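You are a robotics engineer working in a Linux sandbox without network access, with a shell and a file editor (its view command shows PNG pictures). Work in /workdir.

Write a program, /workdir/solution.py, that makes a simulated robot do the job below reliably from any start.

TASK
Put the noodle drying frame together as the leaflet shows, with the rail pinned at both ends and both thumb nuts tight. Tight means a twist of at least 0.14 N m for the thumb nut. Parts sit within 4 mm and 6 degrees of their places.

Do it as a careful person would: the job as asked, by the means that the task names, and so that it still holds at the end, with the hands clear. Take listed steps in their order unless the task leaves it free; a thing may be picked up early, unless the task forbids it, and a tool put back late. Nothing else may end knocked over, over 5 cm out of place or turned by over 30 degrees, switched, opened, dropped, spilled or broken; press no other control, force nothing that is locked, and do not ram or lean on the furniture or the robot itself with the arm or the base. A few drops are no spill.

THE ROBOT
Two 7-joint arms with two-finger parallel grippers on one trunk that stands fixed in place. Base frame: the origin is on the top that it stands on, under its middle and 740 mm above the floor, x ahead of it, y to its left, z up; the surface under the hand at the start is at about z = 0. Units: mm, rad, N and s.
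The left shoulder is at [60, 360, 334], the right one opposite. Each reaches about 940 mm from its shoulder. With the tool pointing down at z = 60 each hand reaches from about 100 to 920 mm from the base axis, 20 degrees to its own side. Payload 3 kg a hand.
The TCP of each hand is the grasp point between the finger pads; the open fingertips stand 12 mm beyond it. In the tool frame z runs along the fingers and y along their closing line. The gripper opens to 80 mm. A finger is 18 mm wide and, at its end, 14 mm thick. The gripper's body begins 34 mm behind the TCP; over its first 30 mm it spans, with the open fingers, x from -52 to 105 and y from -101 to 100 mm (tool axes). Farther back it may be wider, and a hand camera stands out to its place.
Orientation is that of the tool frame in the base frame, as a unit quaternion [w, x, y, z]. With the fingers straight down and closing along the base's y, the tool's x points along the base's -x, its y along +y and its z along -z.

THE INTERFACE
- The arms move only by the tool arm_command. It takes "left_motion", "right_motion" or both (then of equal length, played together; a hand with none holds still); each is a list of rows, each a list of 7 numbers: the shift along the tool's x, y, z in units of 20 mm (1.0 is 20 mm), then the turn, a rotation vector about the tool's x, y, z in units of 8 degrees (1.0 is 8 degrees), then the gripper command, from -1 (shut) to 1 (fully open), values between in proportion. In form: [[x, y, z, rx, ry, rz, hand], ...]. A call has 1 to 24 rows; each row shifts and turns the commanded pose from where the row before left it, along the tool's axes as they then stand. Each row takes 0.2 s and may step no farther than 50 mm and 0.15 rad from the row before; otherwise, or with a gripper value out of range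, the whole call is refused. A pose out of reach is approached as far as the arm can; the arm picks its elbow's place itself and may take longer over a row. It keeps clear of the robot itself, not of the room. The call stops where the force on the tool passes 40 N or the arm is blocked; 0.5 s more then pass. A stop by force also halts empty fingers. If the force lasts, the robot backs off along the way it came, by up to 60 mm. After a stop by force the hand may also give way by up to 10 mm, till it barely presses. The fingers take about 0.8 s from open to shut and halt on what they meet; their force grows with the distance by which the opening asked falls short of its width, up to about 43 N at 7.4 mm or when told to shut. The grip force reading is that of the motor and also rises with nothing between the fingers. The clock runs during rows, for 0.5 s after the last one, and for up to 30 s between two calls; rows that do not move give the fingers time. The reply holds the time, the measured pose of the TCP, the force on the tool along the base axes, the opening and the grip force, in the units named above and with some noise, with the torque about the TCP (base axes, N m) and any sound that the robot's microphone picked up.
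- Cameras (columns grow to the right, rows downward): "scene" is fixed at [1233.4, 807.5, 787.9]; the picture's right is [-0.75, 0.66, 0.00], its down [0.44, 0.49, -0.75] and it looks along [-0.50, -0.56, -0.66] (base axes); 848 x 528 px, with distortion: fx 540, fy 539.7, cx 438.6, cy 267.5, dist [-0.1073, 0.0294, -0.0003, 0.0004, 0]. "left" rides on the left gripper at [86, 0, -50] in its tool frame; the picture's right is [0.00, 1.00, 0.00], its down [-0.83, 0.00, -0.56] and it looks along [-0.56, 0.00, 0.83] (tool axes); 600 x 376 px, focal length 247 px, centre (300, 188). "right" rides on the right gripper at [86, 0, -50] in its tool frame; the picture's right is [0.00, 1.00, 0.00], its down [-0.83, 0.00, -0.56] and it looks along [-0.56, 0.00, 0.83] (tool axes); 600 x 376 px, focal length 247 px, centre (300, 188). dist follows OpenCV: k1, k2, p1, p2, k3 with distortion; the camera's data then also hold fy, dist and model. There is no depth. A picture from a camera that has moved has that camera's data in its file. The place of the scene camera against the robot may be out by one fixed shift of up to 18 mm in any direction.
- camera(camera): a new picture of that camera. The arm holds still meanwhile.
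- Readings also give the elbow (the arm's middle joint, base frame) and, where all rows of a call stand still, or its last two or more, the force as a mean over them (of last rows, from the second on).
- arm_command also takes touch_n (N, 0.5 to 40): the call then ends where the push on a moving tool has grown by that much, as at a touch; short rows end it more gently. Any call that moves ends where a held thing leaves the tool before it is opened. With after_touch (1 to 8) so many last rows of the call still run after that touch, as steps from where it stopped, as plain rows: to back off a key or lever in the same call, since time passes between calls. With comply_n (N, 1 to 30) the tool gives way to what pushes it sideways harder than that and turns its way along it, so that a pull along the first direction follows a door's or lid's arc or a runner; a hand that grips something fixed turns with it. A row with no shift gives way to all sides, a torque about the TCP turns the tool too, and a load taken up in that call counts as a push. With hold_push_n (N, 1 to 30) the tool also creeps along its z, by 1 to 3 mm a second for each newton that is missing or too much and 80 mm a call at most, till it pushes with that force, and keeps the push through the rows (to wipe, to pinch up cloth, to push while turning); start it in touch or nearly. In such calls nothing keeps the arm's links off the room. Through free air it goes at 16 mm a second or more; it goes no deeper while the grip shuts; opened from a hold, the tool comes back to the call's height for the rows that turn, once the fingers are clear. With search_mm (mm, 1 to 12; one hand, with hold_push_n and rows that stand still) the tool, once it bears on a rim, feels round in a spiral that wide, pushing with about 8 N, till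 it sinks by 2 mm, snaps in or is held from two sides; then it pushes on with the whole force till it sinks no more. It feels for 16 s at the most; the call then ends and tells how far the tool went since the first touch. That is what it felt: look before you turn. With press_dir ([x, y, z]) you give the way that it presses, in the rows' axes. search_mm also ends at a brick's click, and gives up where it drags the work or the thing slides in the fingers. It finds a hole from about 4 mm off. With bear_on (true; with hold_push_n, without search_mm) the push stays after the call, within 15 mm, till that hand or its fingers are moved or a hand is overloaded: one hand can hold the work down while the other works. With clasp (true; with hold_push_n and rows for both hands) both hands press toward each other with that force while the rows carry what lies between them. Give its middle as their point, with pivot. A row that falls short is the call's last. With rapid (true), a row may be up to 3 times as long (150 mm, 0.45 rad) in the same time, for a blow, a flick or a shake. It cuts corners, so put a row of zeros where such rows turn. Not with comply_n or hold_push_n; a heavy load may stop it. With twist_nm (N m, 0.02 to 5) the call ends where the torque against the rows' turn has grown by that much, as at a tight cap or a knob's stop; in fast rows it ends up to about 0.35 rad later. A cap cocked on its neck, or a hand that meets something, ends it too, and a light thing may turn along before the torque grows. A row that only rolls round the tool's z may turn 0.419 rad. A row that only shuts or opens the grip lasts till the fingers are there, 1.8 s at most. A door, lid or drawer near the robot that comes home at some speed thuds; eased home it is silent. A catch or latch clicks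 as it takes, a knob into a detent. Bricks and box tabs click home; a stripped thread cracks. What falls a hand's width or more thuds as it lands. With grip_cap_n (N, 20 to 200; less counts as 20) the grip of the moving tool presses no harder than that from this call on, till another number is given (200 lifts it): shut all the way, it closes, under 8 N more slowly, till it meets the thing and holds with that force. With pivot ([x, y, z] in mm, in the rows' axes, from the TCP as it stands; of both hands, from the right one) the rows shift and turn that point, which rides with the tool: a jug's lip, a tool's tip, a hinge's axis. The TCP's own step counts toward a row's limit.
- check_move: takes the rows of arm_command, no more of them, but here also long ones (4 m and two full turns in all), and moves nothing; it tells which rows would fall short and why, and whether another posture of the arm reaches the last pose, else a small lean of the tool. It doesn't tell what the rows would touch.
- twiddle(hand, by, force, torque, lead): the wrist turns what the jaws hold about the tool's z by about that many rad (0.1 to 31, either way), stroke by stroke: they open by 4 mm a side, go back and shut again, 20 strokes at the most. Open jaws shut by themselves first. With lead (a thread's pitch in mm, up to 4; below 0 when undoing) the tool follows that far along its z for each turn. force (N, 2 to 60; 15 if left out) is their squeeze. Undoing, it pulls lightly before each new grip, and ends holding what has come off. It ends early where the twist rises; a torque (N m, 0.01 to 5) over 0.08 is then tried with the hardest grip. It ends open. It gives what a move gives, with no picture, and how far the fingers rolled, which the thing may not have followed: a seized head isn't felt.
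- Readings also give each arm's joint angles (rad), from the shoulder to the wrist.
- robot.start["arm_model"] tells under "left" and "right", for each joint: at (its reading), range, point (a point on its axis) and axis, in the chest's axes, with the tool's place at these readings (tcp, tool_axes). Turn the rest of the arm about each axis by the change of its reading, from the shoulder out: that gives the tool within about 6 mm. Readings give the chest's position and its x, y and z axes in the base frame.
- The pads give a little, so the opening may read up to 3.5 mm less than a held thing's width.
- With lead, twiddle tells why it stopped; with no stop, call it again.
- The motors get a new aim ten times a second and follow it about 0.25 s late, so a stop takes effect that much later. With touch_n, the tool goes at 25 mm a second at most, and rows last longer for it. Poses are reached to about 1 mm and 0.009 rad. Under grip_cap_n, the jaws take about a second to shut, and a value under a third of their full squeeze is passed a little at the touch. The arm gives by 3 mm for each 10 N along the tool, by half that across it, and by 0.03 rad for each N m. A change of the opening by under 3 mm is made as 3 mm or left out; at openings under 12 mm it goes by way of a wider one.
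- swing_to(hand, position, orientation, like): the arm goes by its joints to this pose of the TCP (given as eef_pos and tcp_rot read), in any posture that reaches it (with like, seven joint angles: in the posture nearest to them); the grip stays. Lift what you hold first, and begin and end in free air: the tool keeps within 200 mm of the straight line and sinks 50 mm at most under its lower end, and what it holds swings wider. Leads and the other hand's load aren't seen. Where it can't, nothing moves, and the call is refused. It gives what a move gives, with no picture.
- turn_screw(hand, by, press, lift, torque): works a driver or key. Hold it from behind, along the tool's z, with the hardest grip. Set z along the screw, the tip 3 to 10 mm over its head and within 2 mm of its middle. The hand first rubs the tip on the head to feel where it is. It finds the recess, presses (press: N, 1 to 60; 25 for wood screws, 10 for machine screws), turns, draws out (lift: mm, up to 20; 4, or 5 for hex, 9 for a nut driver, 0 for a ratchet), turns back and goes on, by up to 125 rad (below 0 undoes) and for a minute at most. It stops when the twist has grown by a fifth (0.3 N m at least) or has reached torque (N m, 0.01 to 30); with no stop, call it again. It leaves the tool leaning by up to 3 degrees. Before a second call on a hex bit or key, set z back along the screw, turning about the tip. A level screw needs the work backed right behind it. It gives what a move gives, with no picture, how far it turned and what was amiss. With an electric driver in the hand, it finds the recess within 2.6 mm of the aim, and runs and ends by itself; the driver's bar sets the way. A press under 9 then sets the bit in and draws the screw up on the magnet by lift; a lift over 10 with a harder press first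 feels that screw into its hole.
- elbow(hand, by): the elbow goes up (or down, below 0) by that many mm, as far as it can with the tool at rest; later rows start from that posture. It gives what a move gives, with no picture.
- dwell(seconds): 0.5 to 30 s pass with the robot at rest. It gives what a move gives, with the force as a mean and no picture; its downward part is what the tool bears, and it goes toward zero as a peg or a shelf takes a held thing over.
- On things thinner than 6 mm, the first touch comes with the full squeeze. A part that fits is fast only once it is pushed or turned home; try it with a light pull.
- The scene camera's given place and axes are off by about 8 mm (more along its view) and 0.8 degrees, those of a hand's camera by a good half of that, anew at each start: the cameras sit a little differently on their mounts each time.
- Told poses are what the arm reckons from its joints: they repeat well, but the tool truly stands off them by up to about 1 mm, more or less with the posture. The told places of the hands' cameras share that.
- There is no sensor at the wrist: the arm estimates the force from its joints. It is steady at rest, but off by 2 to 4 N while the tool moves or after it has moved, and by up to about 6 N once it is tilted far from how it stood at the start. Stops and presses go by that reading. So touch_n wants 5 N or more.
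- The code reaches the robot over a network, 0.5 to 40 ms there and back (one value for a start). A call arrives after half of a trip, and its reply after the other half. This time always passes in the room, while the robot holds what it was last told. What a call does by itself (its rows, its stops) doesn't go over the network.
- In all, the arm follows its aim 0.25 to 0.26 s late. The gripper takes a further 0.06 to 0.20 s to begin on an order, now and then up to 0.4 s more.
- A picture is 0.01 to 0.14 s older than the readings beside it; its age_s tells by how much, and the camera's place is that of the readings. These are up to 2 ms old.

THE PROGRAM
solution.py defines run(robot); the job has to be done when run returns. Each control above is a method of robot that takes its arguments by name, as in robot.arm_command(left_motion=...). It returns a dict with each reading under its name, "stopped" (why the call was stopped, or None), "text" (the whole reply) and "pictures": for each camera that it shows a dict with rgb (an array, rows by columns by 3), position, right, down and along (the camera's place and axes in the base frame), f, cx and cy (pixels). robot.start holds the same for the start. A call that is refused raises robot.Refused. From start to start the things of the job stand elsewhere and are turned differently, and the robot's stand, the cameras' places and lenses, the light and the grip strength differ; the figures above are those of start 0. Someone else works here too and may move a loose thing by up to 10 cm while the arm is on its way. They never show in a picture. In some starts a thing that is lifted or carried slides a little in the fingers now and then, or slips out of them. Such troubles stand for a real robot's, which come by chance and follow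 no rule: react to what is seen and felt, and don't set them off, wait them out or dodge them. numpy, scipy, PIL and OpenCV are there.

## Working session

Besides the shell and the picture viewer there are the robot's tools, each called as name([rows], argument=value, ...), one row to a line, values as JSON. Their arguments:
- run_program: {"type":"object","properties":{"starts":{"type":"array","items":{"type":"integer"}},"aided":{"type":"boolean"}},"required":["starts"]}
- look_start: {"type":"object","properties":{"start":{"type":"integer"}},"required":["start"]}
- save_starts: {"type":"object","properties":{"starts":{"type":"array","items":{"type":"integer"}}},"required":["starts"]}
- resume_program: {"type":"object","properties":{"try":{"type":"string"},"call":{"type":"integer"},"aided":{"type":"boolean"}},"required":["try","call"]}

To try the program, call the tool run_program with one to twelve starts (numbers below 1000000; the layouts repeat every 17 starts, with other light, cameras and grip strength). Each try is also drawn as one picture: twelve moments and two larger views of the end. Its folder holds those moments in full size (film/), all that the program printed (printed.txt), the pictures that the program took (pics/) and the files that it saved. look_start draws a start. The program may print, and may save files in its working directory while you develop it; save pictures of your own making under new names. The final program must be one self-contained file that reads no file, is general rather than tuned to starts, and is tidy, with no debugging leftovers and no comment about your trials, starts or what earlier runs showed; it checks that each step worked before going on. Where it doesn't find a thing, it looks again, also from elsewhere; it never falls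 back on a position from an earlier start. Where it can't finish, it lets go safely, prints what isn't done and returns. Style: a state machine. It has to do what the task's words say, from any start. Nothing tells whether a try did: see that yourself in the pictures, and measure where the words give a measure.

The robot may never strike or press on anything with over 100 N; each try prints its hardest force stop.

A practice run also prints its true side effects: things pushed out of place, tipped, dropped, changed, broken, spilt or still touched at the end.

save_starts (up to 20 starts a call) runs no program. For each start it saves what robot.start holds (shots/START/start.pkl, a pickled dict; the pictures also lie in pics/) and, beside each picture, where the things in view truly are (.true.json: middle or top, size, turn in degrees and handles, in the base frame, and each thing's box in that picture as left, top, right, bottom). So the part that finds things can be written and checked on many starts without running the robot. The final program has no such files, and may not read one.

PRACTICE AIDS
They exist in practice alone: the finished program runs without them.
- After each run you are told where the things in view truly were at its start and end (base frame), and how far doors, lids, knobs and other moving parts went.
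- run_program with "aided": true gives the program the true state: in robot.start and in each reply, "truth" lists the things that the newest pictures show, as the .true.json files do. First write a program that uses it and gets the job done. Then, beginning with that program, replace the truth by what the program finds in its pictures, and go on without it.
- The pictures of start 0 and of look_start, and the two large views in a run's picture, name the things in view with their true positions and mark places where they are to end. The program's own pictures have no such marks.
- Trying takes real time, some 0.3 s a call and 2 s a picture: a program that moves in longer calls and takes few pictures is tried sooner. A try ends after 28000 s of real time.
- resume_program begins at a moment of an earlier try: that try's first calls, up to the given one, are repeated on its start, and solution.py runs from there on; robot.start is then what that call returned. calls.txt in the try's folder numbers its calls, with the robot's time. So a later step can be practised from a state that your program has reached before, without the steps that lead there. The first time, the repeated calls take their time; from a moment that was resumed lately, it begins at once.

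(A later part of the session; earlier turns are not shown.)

```bash
cd /workdir && cat src/g_cell.py src/j_job.py
```

```text
# ----------------------------------------------------------------------------
# The workplace: what stands where, looking at it and moving among it
# ----------------------------------------------------------------------------

KIT = {"block": 1, "upright": 2, "rail": 1, "arm": 2, "rod": 6, "pin": 2, "nut": 2}
REACH = ((-60, 980), (-850, 1000))   # the part of the table that is searched
HOVER = 45.0                         # height over a thing at which the hand stands by
RETREAT = 40.0                       # how far the hand draws back from a thing
TABLE = Boxes.spanning(((-900, 1600), both(1600), (-200, 0)))
BEHIND = Boxes.spanning(((-900, 120), both(190), (0, 1100)), ((-900, -60), both(1600), (0, 220)))


def slab(height):
    """Stands for all things on the table up to a height, till they are found."""
    return Boxes.spanning(((170, 1600), both(1600), (0, height)))


def bare_table(views, parts=()):
    """Which points of a fine grid over the table are bare but for the parts, and the table's extent."""
    points = ground(REACH, 4)
    bare = np.any([sample(colour_map(view, "table"), view.project(points)) > 0.5 for view in views], axis=0)
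    bare = cv2.medianBlur(bare.astype(np.uint8), 3)
    for box in (box for part in parts for box in corners(part.shape.hull.grown(10).moved(part.local))):
        cv2.fillConvexPoly(bare, cv2.convexHull(((box - points[0, 0])[:, :2] / 4).astype(np.int32)), 1)
    _, labels, sizes, _ = cv2.connectedComponentsWithStats(cv2.morphologyEx(bare, cv2.MORPH_OPEN, np.ones((5, 5))))
    if len(sizes) < 2:
        raise Trouble("the table is not in view")
    top = points[labels == 1 + sizes[1:, cv2.CC_STAT_AREA].argmax(), :2]
    return bare > 0, np.percentile(top, (0.5, 99.5), axis=0).T


def slanted(azimuth, slant):
    """A direction that is slanted from straight down toward an azimuth."""
    return carry(tool_turn(azimuth, slant), Z)


class Workplace:
    def __init__(self, robot):
        self.robot = robot
        self.hands = {name: Hand(robot, name, self.read) for name in HANDS}
        self.scene_mount = Node(camera_pose(robot.start["pictures"]["scene"]))
        self.table_colours = {}
        self.parts, self.plank = [], None
        self.moved = []                     # the parts that have been put down elsewhere
        self.last_seen = None               # where a thing was that has gone missing
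        self.unseen = slab(270)
        self.felt = Boxes()                 # where the fingers have met something unknown
        self.bare_table = self.table_top = None

    def read(self, reply):
        for hand in self.hands.values():
            hand.read(reply)

    def other(self, hand):
        return next(h for h in self.hands.values() if h is not hand)

    def tools(self):
        return {name: Node(hand.pose) for name, hand in self.hands.items()}

    def loose(self, kind=None):
        return [p for p in self.parts if p.parent is None and p.kind in KIT and kind in (None, p.kind)]

    def built(self):
        return [p for p in self.parts if isinstance(p.parent, Part)]

    def site(self):
        """The room that the finished frame takes up."""
        return Boxes.spanning((both(RAIL_END), both(108), (0, 236))).moved(self.plank.local)

    def missing(self, kind):
        return KIT[kind] - sum(p.kind == kind for p in self.parts)

    # -- moving about

    def obstacles(self, ignoring=()):
        """Everything that stands still: the table, the back of the robot and what is not held.
        A rod that lies in its notches may be brushed."""
        standing = [p.shape.hull.moved(p.world()).grown(-2.5 if p.kind == "rod" and p.parent else 0)
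                    for p in self.parts if p not in ignoring and not isinstance(p.parent, str)]
        return Boxes.joined([TABLE, BEHIND, self.unseen, self.felt] + standing)

    def obstacles_for(self, hand):
        other = self.other(hand)
        return Boxes.joined([self.obstacles(), other.bulk().grown(8), other.arm.base])

    def travel(self, hand, joints, target):
        """Takes an arm through free air to a posture; what it holds is kept over the table."""
        hand.parked = False
        over = self.table_top + (70, -70) if hand.load else None
        for _ in range(8):
            path = hand.arm.path(hand.joints, joints, hand.hand_bulk(), self.obstacles_for(hand), over)
            if path is None:
                break
            if hand.follow(path, target):
                return
        raise NoRoom(f"no clear way for the {hand.name} arm")

    def go_to_best(self, hand, targets, costs, margin=20):
        """Takes the tool to the cheapest of the poses that leave it this much room, and opens empty fingers."""
        targets, obstacles = np.array(targets), self.obstacles_for(hand)
        room = hand.arm.hand_bulk(OPEN, hand.load_bulk()).moved(targets).gaps(obstacles, margin + 15).min(1)
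        costs = np.where(room >= margin, np.array(costs) + (margin + 15 - room) / 30, np.inf)
        order = [k for k in np.argsort(costs) if np.isfinite(costs[k])]
        for first in range(0, len(order), 48):
            batch = order[first:first + 48]
            strain, joints = hand.arm.postures(targets[batch, None], obstacles, hand.joints, 8)
            best = np.argmin(strain + costs[batch])
            if np.isfinite(strain[best]):
                self.travel(hand, joints[best, 0], targets[batch[best]])
                if not hand.load:
                    hand.open()
                return
        raise NoRoom(f"no room for the {hand.name} hand")

    def back_off(self, hand):
        """Draws a hand back or up, whichever gives it more room, if it needs any."""
        targets = np.array([hand.aim, hand.aim @ shift(0, 0, -RETREAT), shift(0, 0, RETREAT) @ hand.aim])
        room = hand.hand_bulk().moved(targets).gaps(self.obstacles_for(hand), 60).min(1)
        hand.glide(targets[room.argmax()], step=12, touch_n=20, rest=1)

    def park(self, hand):
        if not hand.parked:
            targets = [shift(330, hand.side * 720, 380) @ tool_turn(yaw, 0) for yaw in range(0, 360, 45)]
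            self.go_to_best(hand, targets, np.zeros(len(targets)))
            hand.parked = True

    # -- looking

    def picture(self, camera):
        picture = self.robot.camera(camera=camera)["pictures"][camera]
        mount, bulk = self.scene_mount, []
        for name, hand in self.hands.items():
            if name == camera:
                hand.pose, mount = camera_pose(picture) @ inverse(hand.told_mount), hand.mount
            else:
                bulk += [hand.arm.link_bulk(hand.joints).grown(-6), hand.arm.palm.moved(hand.pose), hand.arm.base]
            bulk.append(fingers(hand.gap).grown(1.5).moved(hand.pose))
        view = View(picture, mount, self.tools(), Boxes.joined(bulk))
        colour = table_colour(view)
        if colour is not None:
            self.table_colours[camera] = colour
        view.table_colour = self.table_colours.get(camera, next(iter(self.table_colours.values()), np.zeros(3)))
        return view

    def aim_camera(self, hand, point, directions, distance, cost=lambda tool: 0.0):
        """Has a hand's camera look at a point along one of the directions."""
        targets = [shift(point) @ aligned(-Z, direction) @ turn(Z, roll) @ DOWN @ shift(0, 0, -distance)
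                   @ inverse(hand.mount.local) for direction in directions for roll in range(0, 360, 30)]
        self.go_to_best(hand, targets, [cost(tool) for tool in targets])

    def view_of(self, hand, *aim):
        self.aim_camera(hand, *aim)
        return self.picture(hand.name)

    def view_from_above(self, hand, point, distance):
        directions = [-Z] + [slanted(azimuth, slant) for slant in (20, 40) for azimuth in range(0, 360, 45)]
        return self.view_of(hand, point, directions, distance,
                            lambda tool: angle_between((tool @ hand.mount.local)[:3, 2], -Z) / 10)

    def close_views(self):
        """Pictures from the hands that are at the work."""
        return [self.picture(name) for name, hand in self.hands.items() if not hand.parked]

    def watch(self, hand, points, tools):
        """Has the other hand look at points from the side, if it can keep clear of these poses of the hand."""
        watcher, middle = self.other(hand), points.mean(0)
        screens = Boxes.joined([hand.bulk()] + [p.shape.solid.moved(p.world()) for p in self.built()])

        def cost(tool):
            eye = (tool @ watcher.mount.local)[:3, 3]
            return 8 * screens.hide(points, eye).mean() + 3 * (1 - abs(unit(eye - middle) @ hand.pose[:3, 1]))

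        self.unseen = Boxes.joined([hand.hand_bulk().moved(tool) for tool in tools])
        with contextlib.suppress(NoRoom):
            self.aim_camera(watcher, middle, [slanted(azimuth, slant) for azimuth in range(0, 360, 20)
                                              for slant in (50, 70)], 210, cost)
        self.unseen = Boxes()

    def overview(self, attempt):
        """Pictures of the whole table from high up, from other places at each attempt."""
        for hand in self.hands.values():
            hand.glide(shift(0, 0, max(0, 380 - hand.pose[2, 3])) @ hand.pose, step=45)
        for hand in self.hands.values():
            self.park(hand)
        views = [self.picture("scene")]
        middle = (bare_table(views)[1][0, 1] - 295) * X + carry(turn(Z, 140 * attempt), 70 * X) * (attempt > 0)
        for hand in self.hands.values():
            self.park(self.other(hand))
            views += [self.view_from_above(hand, middle + hand.side * y * Y, 430) for y in (170, 500)]
        return views

    def views_round(self, point):
        """Three close pictures of a point from each hand, with the hand turned differently."""
        views, directions = [], [slanted(azimuth, 28) for azimuth in range(0, 360, 45)]
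        for hand in reversed(self.hands.values()):
            self.park(self.other(hand))
            turns = [hand.pose]
            for _ in range(3):
                views.append(self.view_of(hand, point, directions, 270,
                                          lambda tool: sum(max(0, 80 - apart(tool, t)[1]) for t in turns) / 15))
                turns.append(hand.pose)
        return views

    def survey(self, attempt):
        """Looks the table over, corrects the cameras and finds the things."""
        self.parts, self.unseen = [], slab(270)
        self.scene_mount.local = camera_pose(self.robot.start["pictures"]["scene"])
        for hand in self.hands.values():
            hand.mount.local = hand.told_mount
        wide = self.overview(attempt)
        leaflet = find_leaflet(wide)
        planks = [p for view in wide[1:] for p in find("plank", [view], [], REACH, 1, RESTS["plank"], ROUGH)]
        if not (leaflet and planks):
            raise Trouble("the plank and the leaflet are not both in view")
        plank = Part("plank", levelled(max(planks, key=lambda p: p.score).local))
        self.parts, self.unseen = [leaflet], slab(60)
        views = wide + self.views_round(plank.local[:3, 3])
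        agreeing = calibrate(views, plank, [leaflet])
        if wide[0] not in agreeing or any(sum(v.mount is h.mount for v in agreeing) < 3 for h in self.hands.values()):
            raise Trouble("the cameras do not agree about the plank")
        fit(views, [leaflet], {leaflet: FLAT}, [plank], (10, 6, 3, 1.5))
        self.parts, self.plank = [leaflet, plank], plank
        for kind in KIT:
            self.parts += find(kind, wide, self.parts, REACH, KIT[kind], RESTS[kind][:2 if kind == "pin" else 1])
        things = self.parts[1:]
        result = fit(views, things, {**dict.fromkeys(things, FLAT), **camera_leeway(views)}, self.parts)
        print('SURVEY',len(agreeing),shares(result),len(things),file=LOG)
        if result.share(plank) < 0.85:
            raise Trouble("the plank has not stayed where it was")
        self.bare_table, self.table_top = bare_table(wide, [p for p in self.loose() if p.kind != "rod"])
        self.unseen = Boxes()

    def still_there(self, views, part):
        """Whether a loose thing lies where it did; close views follow it if it has crept."""
        close, before = [view for view in views if view.mount.parent], part.local
        if part.kind == "rail" and rolled_over(close, part, self.parts):
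            return False
        if colour_fit(close, part, self.parts)[1] < 0.45:
            colour, shown = colour_fit(views, part, self.parts)
            return shown < 0.6 or colour > 0.15
        if merit(views, part, self.parts, (2, 2, 0.3, 0.1, 0.1, 1.5)) > 0.5:
            part.local = before
            return True
        part.local = before
        search(views, part, self.parts, (7, 7, 0, 0, 0, 3))
        print('LOOSE',part.kind,six(before),six(part.local),file=LOG)
        return merit(views, part, self.parts, FLAT) > CONVINCING

    def check_loose(self, views, near=None):
        """Forgets the loose things that the views show to be gone, and tells which they are."""
        gone = [part for part in self.loose() if (near is None or length((part.local[:3, 3] - near)[:2]) < 330)
                and not self.still_there(views, part)]
        for part in gone:
            print('GONE',part.kind,six(part.local),file=LOG)
            self.forget(part)
        return gone

    def forget(self, part):
        self.last_seen = part.world(self.tools())[:3, 3]
        self.parts.remove(part)

    def seek(self):
        """Looks for the missing things, from over where one was last seen and then from elsewhere."""
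        spots = [(750, 170), (600, -170), (600, 500), (600, -500), (350, 500), (350, -500), (750, -100)]
        if self.last_seen is not None:
            x, y, _ = self.last_seen
            spots = [(x, y), (x - 130, y - 130), (x - 130, y + 130)] + spots
        self.unseen = slab(60)
        for x, y in spots:
            hand, views = self.hands["left" if y > 0 else "right"], []
            for aside in both(60):
                with contextlib.suppress(NoRoom):
                    self.park(self.other(hand))
                    views.append(self.view_from_above(hand, (min(x, 800), y + aside, 0), 330))
            views.append(self.picture("scene"))
            self.check_loose(views)
            for kind in filter(self.missing, KIT):
                self.parts += find(kind, views, self.parts, REACH, self.missing(kind))
            print('SEEK',x,y,[(p.kind,six(p.local).tolist(),round(p.score,2)) for p in self.parts[-2:] if hasattr(p,'score')],list(filter(self.missing, KIT)),file=LOG)
            if not any(self.missing(kind) for kind in KIT if kind != "block"):
                break
        self.unseen, self.last_seen = Boxes(), None
# ----------------------------------------------------------------------------
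# The job as a state machine: each state does one step and returns the next state
# ----------------------------------------------------------------------------

class Job:
    PATIENCE = 8        # troubles in a row after which the job is given up
    STEPS = 400         # and states in all

    def __init__(self, robot):
        self.robot, self.place = robot, Workplace(robot)
        self.slots, self.slot, self.plan = [], None, None
        self.troubles, self.inspected = 0, False

    def run(self, state):
        for _ in range(self.STEPS):
            try:
                print('STATE',state.__name__,file=LOG)
                state = state()
            except (Trouble, self.robot.Refused) as trouble:
                print(f"Trouble: {trouble}.")
                print('TROUBLE',trouble,file=LOG)
                self.troubles += 1
                state = self.recover if self.troubles <= self.PATIENCE else None
            if not state:
                break
        self.finish()

    def holder(self):
        return next((hand for hand in self.place.hands.values() if hand.load), None)

    def survey(self):
        self.place.survey(self.troubles)
        self.slots, self.troubles = frame_slots(self.place.plank), 0
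        return self.choose

    def choose(self):
        """Decides what is to be done next."""
        place, empty = self.place, [slot for slot in self.slots if not slot.part]
        if self.holder():
            return self.join if self.slot in empty and self.troubles < 2 else self.put_aside
        if place.last_seen is not None or any(place.missing(slot.kind) for slot in empty):
            place.seek()
        self.slot = next((slot for slot in self.slots if slot.part and not slot.settled), None)
        if self.slot:
            return self.settle
        if not empty:
            return None if self.inspected else self.inspect
        self.plan = empty == self.slots and len(place.moved) < 10 and plan_fetching(place)
        if not self.plan:
            self.plan, self.slot = plan_step(place, [slot for slot in empty if slot.kind == empty[0].kind])
        print('PLAN',self.plan.part.kind,self.plan.hand.name,round(self.plan.cost,2),self.plan.part.local[:3,3],six(self.plan.grip),self.plan.rest is not None and self.plan.rest[:3,3],'cpu',round(_time.process_time(),1),file=LOG)
        return self.pick

    def pick(self):
        pick_up(self.place, self.plan)
        return self.join if self.slot else self.relay

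    def relay(self):
        set_down(self.place, self.holder(), [self.plan.rest])
        return self.choose

    def put_aside(self):
        if self.holder():
            put_aside(self.place, self.holder())
        return self.choose

    def join(self):
        place, hand, slot = self.place, self.holder(), self.slot
        self.inspected = False
        place.park(place.other(hand))
        check_grip(place, hand, [place.picture(hand.name)])
        if slot.kind == "rail":
            thread_rail(place, hand, slot)
        else:
            lower_into(place, hand, slot)
            leave_in(place, hand, slot, hand.load, ENTRIES[slot.kind].end)
        self.troubles = 0
        return self.choose

    def settle(self):
        """Tightens a nut, or slides another part to its place."""
        self.inspected = False
        if self.slot.kind == "nut":
            tighten(self.place, self.slot)
        else:
            self.slot.settled = True
            self.slot.corrections += 1
            set_right(self.place, self.slot)
        self.troubles = 0
        return self.choose

    def check_hands(self):
        """Gives up what has slipped out of the fingers, and opens them where they are shut on something else."""
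        self.place.read(self.robot.dwell(seconds=1))
        for hand in self.place.hands.values():
            if hand.load and hand.gap < 3:
                self.place.forget(hand.load)
                hand.load = None
            elif hand.load:
                hand.held_width = min(hand.held_width, hand.gap + 3)
            elif hand.opening == 0 and hand.gap > 3:
                hand.set_fingers(hand.gap + 8)

    def recover(self):
        """Frees the hands after a trouble; then all is looked at afresh."""
        self.check_hands()
        if not self.slots:
            return self.survey
        self.place.unseen = Boxes()
        for hand in self.place.hands.values():
            if not hand.load and not hand.parked:
                self.place.back_off(hand)
        return self.inspect

    def inspect(self):
        """Looks the frame over and marks what has to be set right."""
        inspect_frame(self.place, self.slots)
        for slot in self.slots:
            if slot.part and length(slot.error()) > ASTRAY and HANDLING[slot.kind].seated and slot.corrections < 4:
                print('ASTRAY',slot.kind,slot.error(),file=LOG)
                slot.settled = False
        self.inspected = True
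        return self.choose

    def finish(self):
        """Puts down what is still held, clears the hands away and tells how far the job is done."""
        parking = [functools.partial(self.place.park, hand) for hand in self.place.hands.values()]
        for step in [self.check_hands, self.put_aside, *parking, self.put_aside, *parking]:
            try:
                step()
            except (Trouble, self.robot.Refused) as trouble:
                print(f"Trouble: {trouble}.")
        undone = [slot.kind for slot in self.slots if not (slot.part and slot.settled and length(slot.error()) < 4)]
        if undone or not self.slots:
            print("Not done:", ", ".join(undone) or "all of it")
        else:
            print("The frame is together." if self.inspected else "Not done: the last check of the frame")


def run(robot):
    job = Job(robot)
    job.run(job.survey)
```

```bash
cd /workdir && cat src/h_picking.py
```

```text
# ----------------------------------------------------------------------------
# Choosing a grip and picking a part up
# ----------------------------------------------------------------------------

def handling(**values):
    return SimpleNamespace(**values)


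def any_way_round(step):
    return [turn(Z, angle) for angle in range(0, 360, step)]


def grips(stations, tilts, rise=0.0):
    return [(station, tilt, rise) for station in stations for tilt in tilts]


END_FOR_END = any_way_round(180)
ROUND = {"pin": 18.0, "nut": 24.8, "rod": 12.0}     # widths
PIN_HEAD = [(8.5, -60, 0), (9.5, -52, 0), (8.5, -67, 0)]
TILTS = (0, -20, 20, -40)

# centre and axis: where and along what the part is gripped; bite: how far the fingertips reach
# below the centre; slack: opening over its width; grips: how far from the centre, with what tilt
# and how much higher, the best first; moving: grips that are good enough to move it elsewhere;
# seated: grips for a part that is in the frame; rests: the ways in which it may be put down.
# A rail or an arm that lies on the wrong face is stood on end, to be taken by its other faces,
# and a nut that lies upside down is tipped on to its rim.
HANDLING = {
    "upright": handling(centre=(0, 0, 55), axis=Z, bite=6, slack=(14, 8, 4), symmetry=END_FOR_END,
                        grips=grips([0], (20, 15, 10, 0)), moving=grips((0, 40, -40, 90), TILTS), seated=[],
                        rests=RESTS["upright"]),
    "rail": handling(centre=(0, 0, 0), axis=X, bite=7.5, slack=(14, 8, 4),
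                     symmetry=END_FOR_END + [turn(X, 180), turn(Y, 180)],
                     grips=grips([12 - RAIL_END], (25, 20, 15)) + grips([7], (-65, -72), RAIL_END - 18),
                     moving=grips((0, 60, 120), TILTS) + grips((0, 60, 120), (0, -20), 8) + [(-120, 20, 0)],
                     seated=[(-RAIL_END - 5, 25, 0), (RAIL_END + 5, -45, 0), (-25, 0, 0), (RAIL_END + 5, -78, 0)],
                     rests=[RESTS["rail"][0], shift(0, 0, RAIL_END) @ turn(Y, 90), RESTS["rail"][1]]),
    "arm": handling(centre=(0, 0, 11), axis=Y, bite=8, slack=(14, 8, 4), symmetry=END_FOR_END,
                    grips=grips([0], (0, -12, 12, -24, 24)) + [(4, -75, 0), (-4, 75, 0), (4, -66, 0)],
                    moving=grips((47, 77, -77), TILTS) + grips((47, 77), [0], 8), seated=[],
                    rests=[pose(), shift(0, 0, 108) @ turn(X, 90) @ shift(0, 0, -11), *RESTS["arm"][1:]]),
    "pin": handling(centre=(0, 0, 10), axis=Z, bite=6, slack=(14, 8, 4), symmetry=any_way_round(5),
                    grips=PIN_HEAD + [(-5, 20, 0), (-5, 10, 0), (-10, 20, 0), (-13, 25, 0)],
                    moving=PIN_HEAD + grips((0, -5), TILTS), seated=PIN_HEAD, rests=RESTS["pin"]),
    "nut": handling(centre=(0, 0, 8), axis=Z, bite=4, slack=(14, 8, 4), symmetry=any_way_round(15),
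                    grips=grips([0], (0, -15, 25)) + [(3, -35, 0)],
                    moving=grips([0], (0, -15, -25)) + [(0, 25, -1.5), (3, -35, 0), (4, -45, 0), (3, -50, -1),
                                                        (3, -40, 2), (3, -45, 4), (3, -40, 5)],
                    seated=[(0, 0, 0)],
                    rests=RESTS["nut"][:2] + [shift(0, 0, 14) @ turn(Y, 105) @ shift(0, 0, -8), RESTS["nut"][2]]),
    "rod": handling(centre=(0, 0, 0), axis=X, bite=4.5, slack=(12, 5), symmetry=END_FOR_END,
                    grips=grips((0, 30, 60), (0, -15, 15, -30)), moving=grips((0, 70, 130, -130), TILTS),
                    seated=grips((0, 40), (0, -15)), rests=RESTS["rod"][1:2]),
}


def fingertip_depth(tilt):
    """How far the lowest corner of the fingers stands under the TCP."""
    return 12 * np.cos(np.radians(tilt)) + 9 * abs(np.sin(np.radians(tilt)))


def held_round(part, local):
    """Whether the fingers are on the round side of a part whose pose is given in the tool's axes."""
    return part.kind in ROUND and abs(local[1, :3] @ HANDLING[part.kind].axis) < 0.7


def width_of(part, local):
    if held_round(part, local):
        return ROUND[part.kind]
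    return float(np.ptp(corners(part.shape.hull.moved(local))[..., 1]))


def between_pads(part, local):
    """A held part's pose once the pads have squared and centred it."""
    if held_round(part, local):
        axis = local[:3, :3] @ HANDLING[part.kind].axis
        square = aligned(axis, axis * (1, 0, 1))
    else:
        across = local[:3, np.abs(local[1, :3]).argmax()]
        square = aligned(across, Y * np.sign(across[1]))
    local = square @ local
    return shift(0, -carry(local, part.shape.middle())[1], 0) @ local


def grip_groups(part, choices):
    """Groups of equivalent tool poses on a resting part, each with its cost.
    A pin or a nut that lies on its side can also be taken by its ends."""
    h, T = HANDLING[part.kind], part.world()
    centre, middle, axis = carry(T, h.centre), carry(T, part.shape.middle()), T[:3, :3] @ h.axis

    def tool(point, yaw, tilt, rise=0.0):
        return shift(*point[:2], max(point[2] - h.bite + rise, 2.5) + fingertip_depth(tilt)) @ tool_turn(yaw, tilt)

    if abs(axis[2]) < 0.7:
        groups = [(way, [heading(way)]) for way in (axis, -axis)]
        for tilt, side in itertools.product((*TILTS, -60), both(90)) if part.kind in ("pin", "nut") else ():
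            yield 3.0, [tool(middle, heading(axis) + side, tilt)]
    else:
        yaws = heading(T[:3, np.abs(T[2, :3]).argmin()]) + np.arange(0, 360, 10)
        groups = [(None, yaws)] if part.kind in ROUND else [(None, [yaw]) for yaw in yaws[::9]]
    for (k, (station, tilt, rise)), (way, yaws) in itertools.product(enumerate(choices), groups):
        yield 0.3 * min(k, 8), [tool(centre + station * (turn(Z, yaw)[:3, 0] if way is None else way), yaw, tilt, rise)
                                for yaw in yaws]


def best_route(arm, routes, opening, obstacles, near=None, tries=14):
    """Of the routes of the tool, the one that the arm follows best: cost, index, first posture."""
    routes = np.array(routes)
    bulk = arm.hand_bulk(opening).moved(routes)
    gaps = bulk.gaps(obstacles, 8)
    costs = np.where(gaps.min((1, 2)) > 0.8, (8 - gaps[..., :len(arm.palm)].min((1, 2))) / 8, np.inf)
    usable = np.flatnonzero(np.isfinite(costs))
    if not len(usable):
        return np.inf, None, None
    strain, joints = arm.postures(routes[usable], obstacles, near, tries)
    best = np.argmin(strain + costs[usable])
    return strain[best] + costs[usable[best]], usable[best], joints[best, 0]


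def tool_routes(part, grip, paths):
    """The tool's routes that take a part so gripped along one of the paths, any way round."""
    routes = [[T @ S @ grip for T in path] for path in paths for S in HANDLING[part.kind].symmetry]
    return [route + [route[-1] @ shift(0, 0, -RETREAT)] for route in routes]


def covered(place, part):
    """Whether another part lies on a loose one."""
    others = Boxes.joined([p.shape.solid.moved(p.local) for p in place.loose() if p is not part and p.kind != "block"])
    lifted = np.array([shift(0, 0, rise) @ part.local for rise in (10, 20, 30)])
    return part.parent is None and part.shape.solid.moved(lifted).gaps(others).min() < -3


def pick_options(place, part, choices, narrowly=False):
    """Yields the ways in which a hand can take a resting part, if need be with little room to spare."""
    obstacles = place.obstacles(ignoring=[part])
    own, pads = part.shape.hull.moved(part.world()), Boxes.spanning((both(9), both(4), (-6, 12)))
    for cost, tools in [] if covered(place, part) else grip_groups(part, choices):
        local = inverse(tools[0]) @ part.world()
        width, span = width_of(part, between_pads(part, local)), width_of(part, local)
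        routes = [[shift(0, 0, rise) @ tool for rise in (HOVER + 10, 25, 12, 0)] for tool in tools]
        for hand in place.hands.values():
            arm = hand.slim_arm if narrowly else hand.arm
            if hand.arm.palm.moved(tools[0]).gaps(own).min() < 0.5 or pads.moved(tools[0]).gaps(own).min() > -3:
                continue
            for k, slack in enumerate(HANDLING[part.kind].slack):
                strain, best, joints = best_route(arm, routes, span + slack, obstacles, hand.joints)
                if np.isfinite(strain):
                    yield SimpleNamespace(cost=cost + strain + k, hand=hand, part=part, width=width, joints=joints,
                                          opening=span + slack, grip=inverse(part.world()) @ tools[best], rest=None)
                    break


def best_option(place, options, paths):
    """Of the ways to take a part, the best from which the hand can go on along one of the paths."""
    best = None
    for option in sorted(options, key=lambda o: o.cost):
        if best is None or option.cost < best.cost:
            routes = tool_routes(option.part, option.grip, paths)
            obstacles = place.obstacles([option.part])
            cost = option.cost + best_route(option.hand.arm, routes, option.width + 5, obstacles)[0]
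            if np.isfinite(cost) and (best is None or cost < best.cost):
                best = SimpleNamespace(**{**vars(option), "cost": cost})
    return best


def plan_pick(place, part, paths):
    return best_option(place, pick_options(place, part, HANDLING[part.kind].grips), paths)


IN_HAND = (0.5, 0.3, 0.5, 0.25, 0.3, 0.25)      # leeway of a held part, in the tool's axes
SLID = (3, 0.4, 3, 0.4, 4, 0.4)                 # the same once it has slid


@contextlib.contextmanager
def kept_lengthwise(part):
    """Keeps a rod from being slid along by fits to close views, which show its ends badly."""
    before = part.local
    yield
    if part.kind == "rod":
        part.local = part.local @ shift((inverse(part.local) @ before)[0, 3], 0, 0)


def approach(place, plan):
    """Takes the open hand to over a part, as planned."""
    hand = plan.hand
    place.park(place.other(hand))
    hand.open()
    place.travel(hand, plan.joints, shift(0, 0, HOVER + 10) @ plan.part.world() @ plan.grip)


def descend(place, plan):
    """Lowers the fingers round the part."""
    hand, tool = plan.hand, plan.part.world() @ plan.grip
    hand.opening = plan.opening
    hand.glide(shift(0, 0, HOVER) @ tool, rest=3)
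    if hand.glide(shift(0, 0, 18) @ tool, tool, step=5, rest=1, touch_n=15):
        hand.glide(shift(0, 0, HOVER) @ tool, step=12)
        if plan.part.parent is None:
            place.felt = Boxes.joined([place.felt, fingers(plan.opening).grown(-3).moved(tool)])
        raise Trouble(f"the hand met something over the {plan.part.kind}")


def take_hold(place, plan):
    hand = plan.hand
    descend(place, plan)
    hand.set_fingers(0)
    if abs(hand.gap - plan.width + 1.5) > 3.5:
        hand.set_fingers(plan.opening)
        raise Trouble(f"the fingers missed the {plan.part.kind}")
    hand.held_width = plan.width


def pick_up(place, plan):
    """Takes a part as planned, after a close look at it, and lifts it."""
    hand, part = plan.hand, plan.part
    approach(place, plan)
    views = [place.picture(hand.name), place.picture("scene")]
    with kept_lengthwise(part):
        search(views[:1], part, place.parts, (4, 4, 0, 0, 0, 0))
        fit(views[:1], [part], {part: (1.5, 1.5, 0.7, 0.1, 0.1, 2)}, place.parts)
    if place.check_loose(views, part.local[:3, 3]):
        raise Trouble("something has been moved")
    take_hold(place, plan)
    place.felt = Boxes()
    part.attach(hand.name, between_pads(part, inverse(hand.pose) @ part.local))
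    hand.load = part
    hand.glide(shift(0, 0, 10) @ hand.aim, shift(0, 0, HOVER + 10) @ hand.aim, step=15)


def onlookers(views, hand):
    """The leeway of the hands' poses in views from other hands than this one."""
    return {view.tools[view.mount.parent]: (1, 1, 1, 0.15, 0.15, 0.15) for view in views
            if view.mount.parent and not (hand and view.mount is hand.mount)}


def check_grip(place, hand, views):
    """Finds how the held part sits in the fingers, also where it has slid; tells whether it could.
    A nut that is seen along its axis shows too little for that."""
    part = hand.load
    if part.kind == "nut" and angle_between(hand.mount.local[:3, 3] - part.local[:3, 3], part.local[:3, 2]) < 17:
        return False
    first = fit(views, [part], {part: IN_HAND, **onlookers(views, hand)}, place.parts)
    if first.share(part) < 0.85:
        slid = Part(part.kind, part.anchor, hand.name)
        others = [p for p in place.parts if p is not part]
        with kept_lengthwise(slid):
            search(views, slid, others, (14, 0, 14, 0, 20, 0))
        second = fit(views, [slid], {slid: SLID, **onlookers(views, hand)}, others)
        if second.amount(slid) > 1.15 * first.amount(part) + 2:
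            print('SLID',six(part.local),six(slid.local),first.share(part),second.share(slid),file=LOG)
            part.attach(hand.name, slid.local)
            return not second.under(0.45, slid)
    print('  grip',part.kind,round(first.share(part),2),round(first.amount(part)),file=LOG)
    return not first.under(0.45, part)


def let_go(hand, slack):
    """Opens the fingers a little and draws the hand back."""
    hand.load = None
    hand.set_fingers(hand.held_width + slack)
    hand.glide(hand.aim @ shift(0, 0, -15), hand.aim @ shift(0, 0, -RETREAT), step=12)


def bring(place, hand, paths):
    """Carries the held part to the start of the best path; tells which one that is and
    relabels the part so that it follows the path as it stands."""
    part = hand.load
    symmetry = HANDLING[part.kind].symmetry
    routes = tool_routes(part, inverse(part.local), paths)
    cost, best, joints = best_route(hand.arm, routes, hand.gap + 5, place.obstacles_for(hand), hand.joints, 40)
    if not np.isfinite(cost):
        raise NoRoom(f"the {part.kind} cannot be brought to its place as it is held")
    part.attach(hand.name, part.local @ inverse(symmetry[best % len(symmetry)]))
    place.travel(hand, joints, routes[best][0])
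    return best // len(symmetry)


def set_down_path(rest):
    return [shift(0, 0, rise) @ rest for rise in (HOVER, 20, 1.5)]


def spare_rests(place, part, rest):
    """Poses in which a part would rest that way on bare table, with room round it
    and away from the table's edges, the handiest first."""
    turns = []
    for T in (turn(Z, yaw) @ rest for yaw in range(0, 360, 45)):
        if all(apart(T @ S, other)[1] > 10 for S in HANDLING[part.kind].symmetry for other in turns):
            turns.append(T)
    clear = 4 * cv2.distanceTransform(place.bare_table.astype(np.uint8), cv2.DIST_L2, 3)
    rests = np.array([shift(spot) @ T for spot in ground(REACH, 4)[::9, ::9][clear[::9, ::9] > 20] for T in turns])
    points = np.vstack([corners(part.shape.hull).reshape(-1, 3), part.shape.inner_points()[:60]])
    outlines = points @ rests[:, :2, :3].transpose(0, 2, 1) + rests[:, None, :2, 3]
    bare = sample(clear, (outlines - np.array(REACH)[:, 0]) / 4).min(1)
    inside = np.minimum(outlines - place.table_top[:, 0], place.table_top[:, 1] - outlines).min((1, 2))
    others = [p.shape.hull.moved(p.local) for p in place.parts if p is not part and p.parent is None]
    room = part.shape.hull.moved(rests).gaps(Boxes.joined(others + [place.site()]), 100).min(1)
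    stretch = np.min([np.linalg.norm(rests[:, :2, 3] - h.arm.points[0, :2], axis=1) for h in place.hands.values()], 0)
    distance = np.linalg.norm(rests[:, :2, 3] - part.world(place.tools())[:2, 3], axis=1)
    costs = distance / 4 + 2 * np.maximum(np.abs(stretch - 570) - 110, 0) - 2 * room - 3 * np.minimum(inside, 170)
    cramped, chosen = (room < 35) | (bare < 30) | (inside < 60), []
    for k in np.lexsort((costs, cramped)):
        if (room[k] > 15 and bare[k] > 20 and inside[k] > 30 and len(chosen) < 60
                and all(length(rests[k] - T) > 80 or length((rests[k] - T)[:3, :3]) > 0.1 for T in chosen)):
            chosen.append(rests[k])
    return chosen


def relays(place, part):
    """Yields, for each way in which a part may rest, the plans that put it down so on a spare spot."""
    choices = HANDLING[part.kind].moving
    options = list(pick_options(place, part, choices)) or list(pick_options(place, part, choices, narrowly=True))

    def plans(rests):
        misses = 0
        for rest in rests:
            plan = best_option(place, options, [set_down_path(rest)])
            if plan:
                plan.rest = rest
                yield plan
            misses = 0 if plan else misses + 1
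            if misses > 30:
                return

    for way in HANDLING[part.kind].rests if options else []:
        yield plans(spare_rests(place, part, way))


def plan_relay(place, part, paths, future=None, limit=np.inf):
    """A way to move a part to a spot from which it can be taken along one of the paths
    for less than the limit, once things stand as they do in the future workplace."""
    future = copy.copy(future or place)
    others = [p for p in future.parts if p is not part]
    for plans in relays(place, part):
        good = []
        for plan in plans:
            future.parts = others + [Part(part.kind, plan.rest)]
            onward = plan_pick(future, future.parts[-1], paths)
            if onward and onward.cost < limit:
                plan.cost += onward.cost
                good.append(plan)
                if len(good) == 4:
                    break
        if good:
            return min(good, key=lambda plan: plan.cost)
    return None


def plan_move(place, parts):
    """A way to move one of the parts that have not been moved yet to a spot with room round it."""
    return next((plan for part in parts if part not in place.moved
                 for plans in relays(place, part) for plan in plans), None)


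def set_down(place, hand, rests):
    """Puts the held part down on the table in one of the poses, and sees whether it stays there."""
    part = hand.load
    rest = rests[bring(place, hand, [set_down_path(T) for T in rests])]
    seen = check_grip(place, hand, [place.picture(hand.name)])
    tool = rest @ inverse(part.local)
    stopped = hand.glide(shift(0, 0, 12) @ tool, shift(0, 0, -1) @ tool, step=4, touch_n=7, rest=1)
    if seen and stopped and hand.pose[2, 3] > tool[2, 3] + 5:
        hand.glide(shift(0, 0, HOVER) @ tool, step=12)
        place.bare_table &= np.linalg.norm(ground(REACH, 4) - rest[:3, 3] * (1, 1, 0), axis=2) > 40
        raise Trouble(f"something is in the way where the {part.kind} was to be put down")
    part.attach(None, rest)
    place.moved.append(part)
    let_go(hand, 12)
    hand.open()
    place.check_loose([place.picture(hand.name), place.picture("scene")], rest[:3, 3])


def put_aside(place, hand):
    """Puts the held part down wherever there is room for it."""
    place.park(place.other(hand))
    for way in HANDLING[hand.load.kind].rests:
        rests = spare_rests(place, hand.load, way)
        for first in range(0, len(rests), 5):
            with contextlib.suppress(NoRoom):
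                return set_down(place, hand, rests[first:first + 5])
    raise Trouble(f"there is no room to put the {hand.load.kind} down")
```

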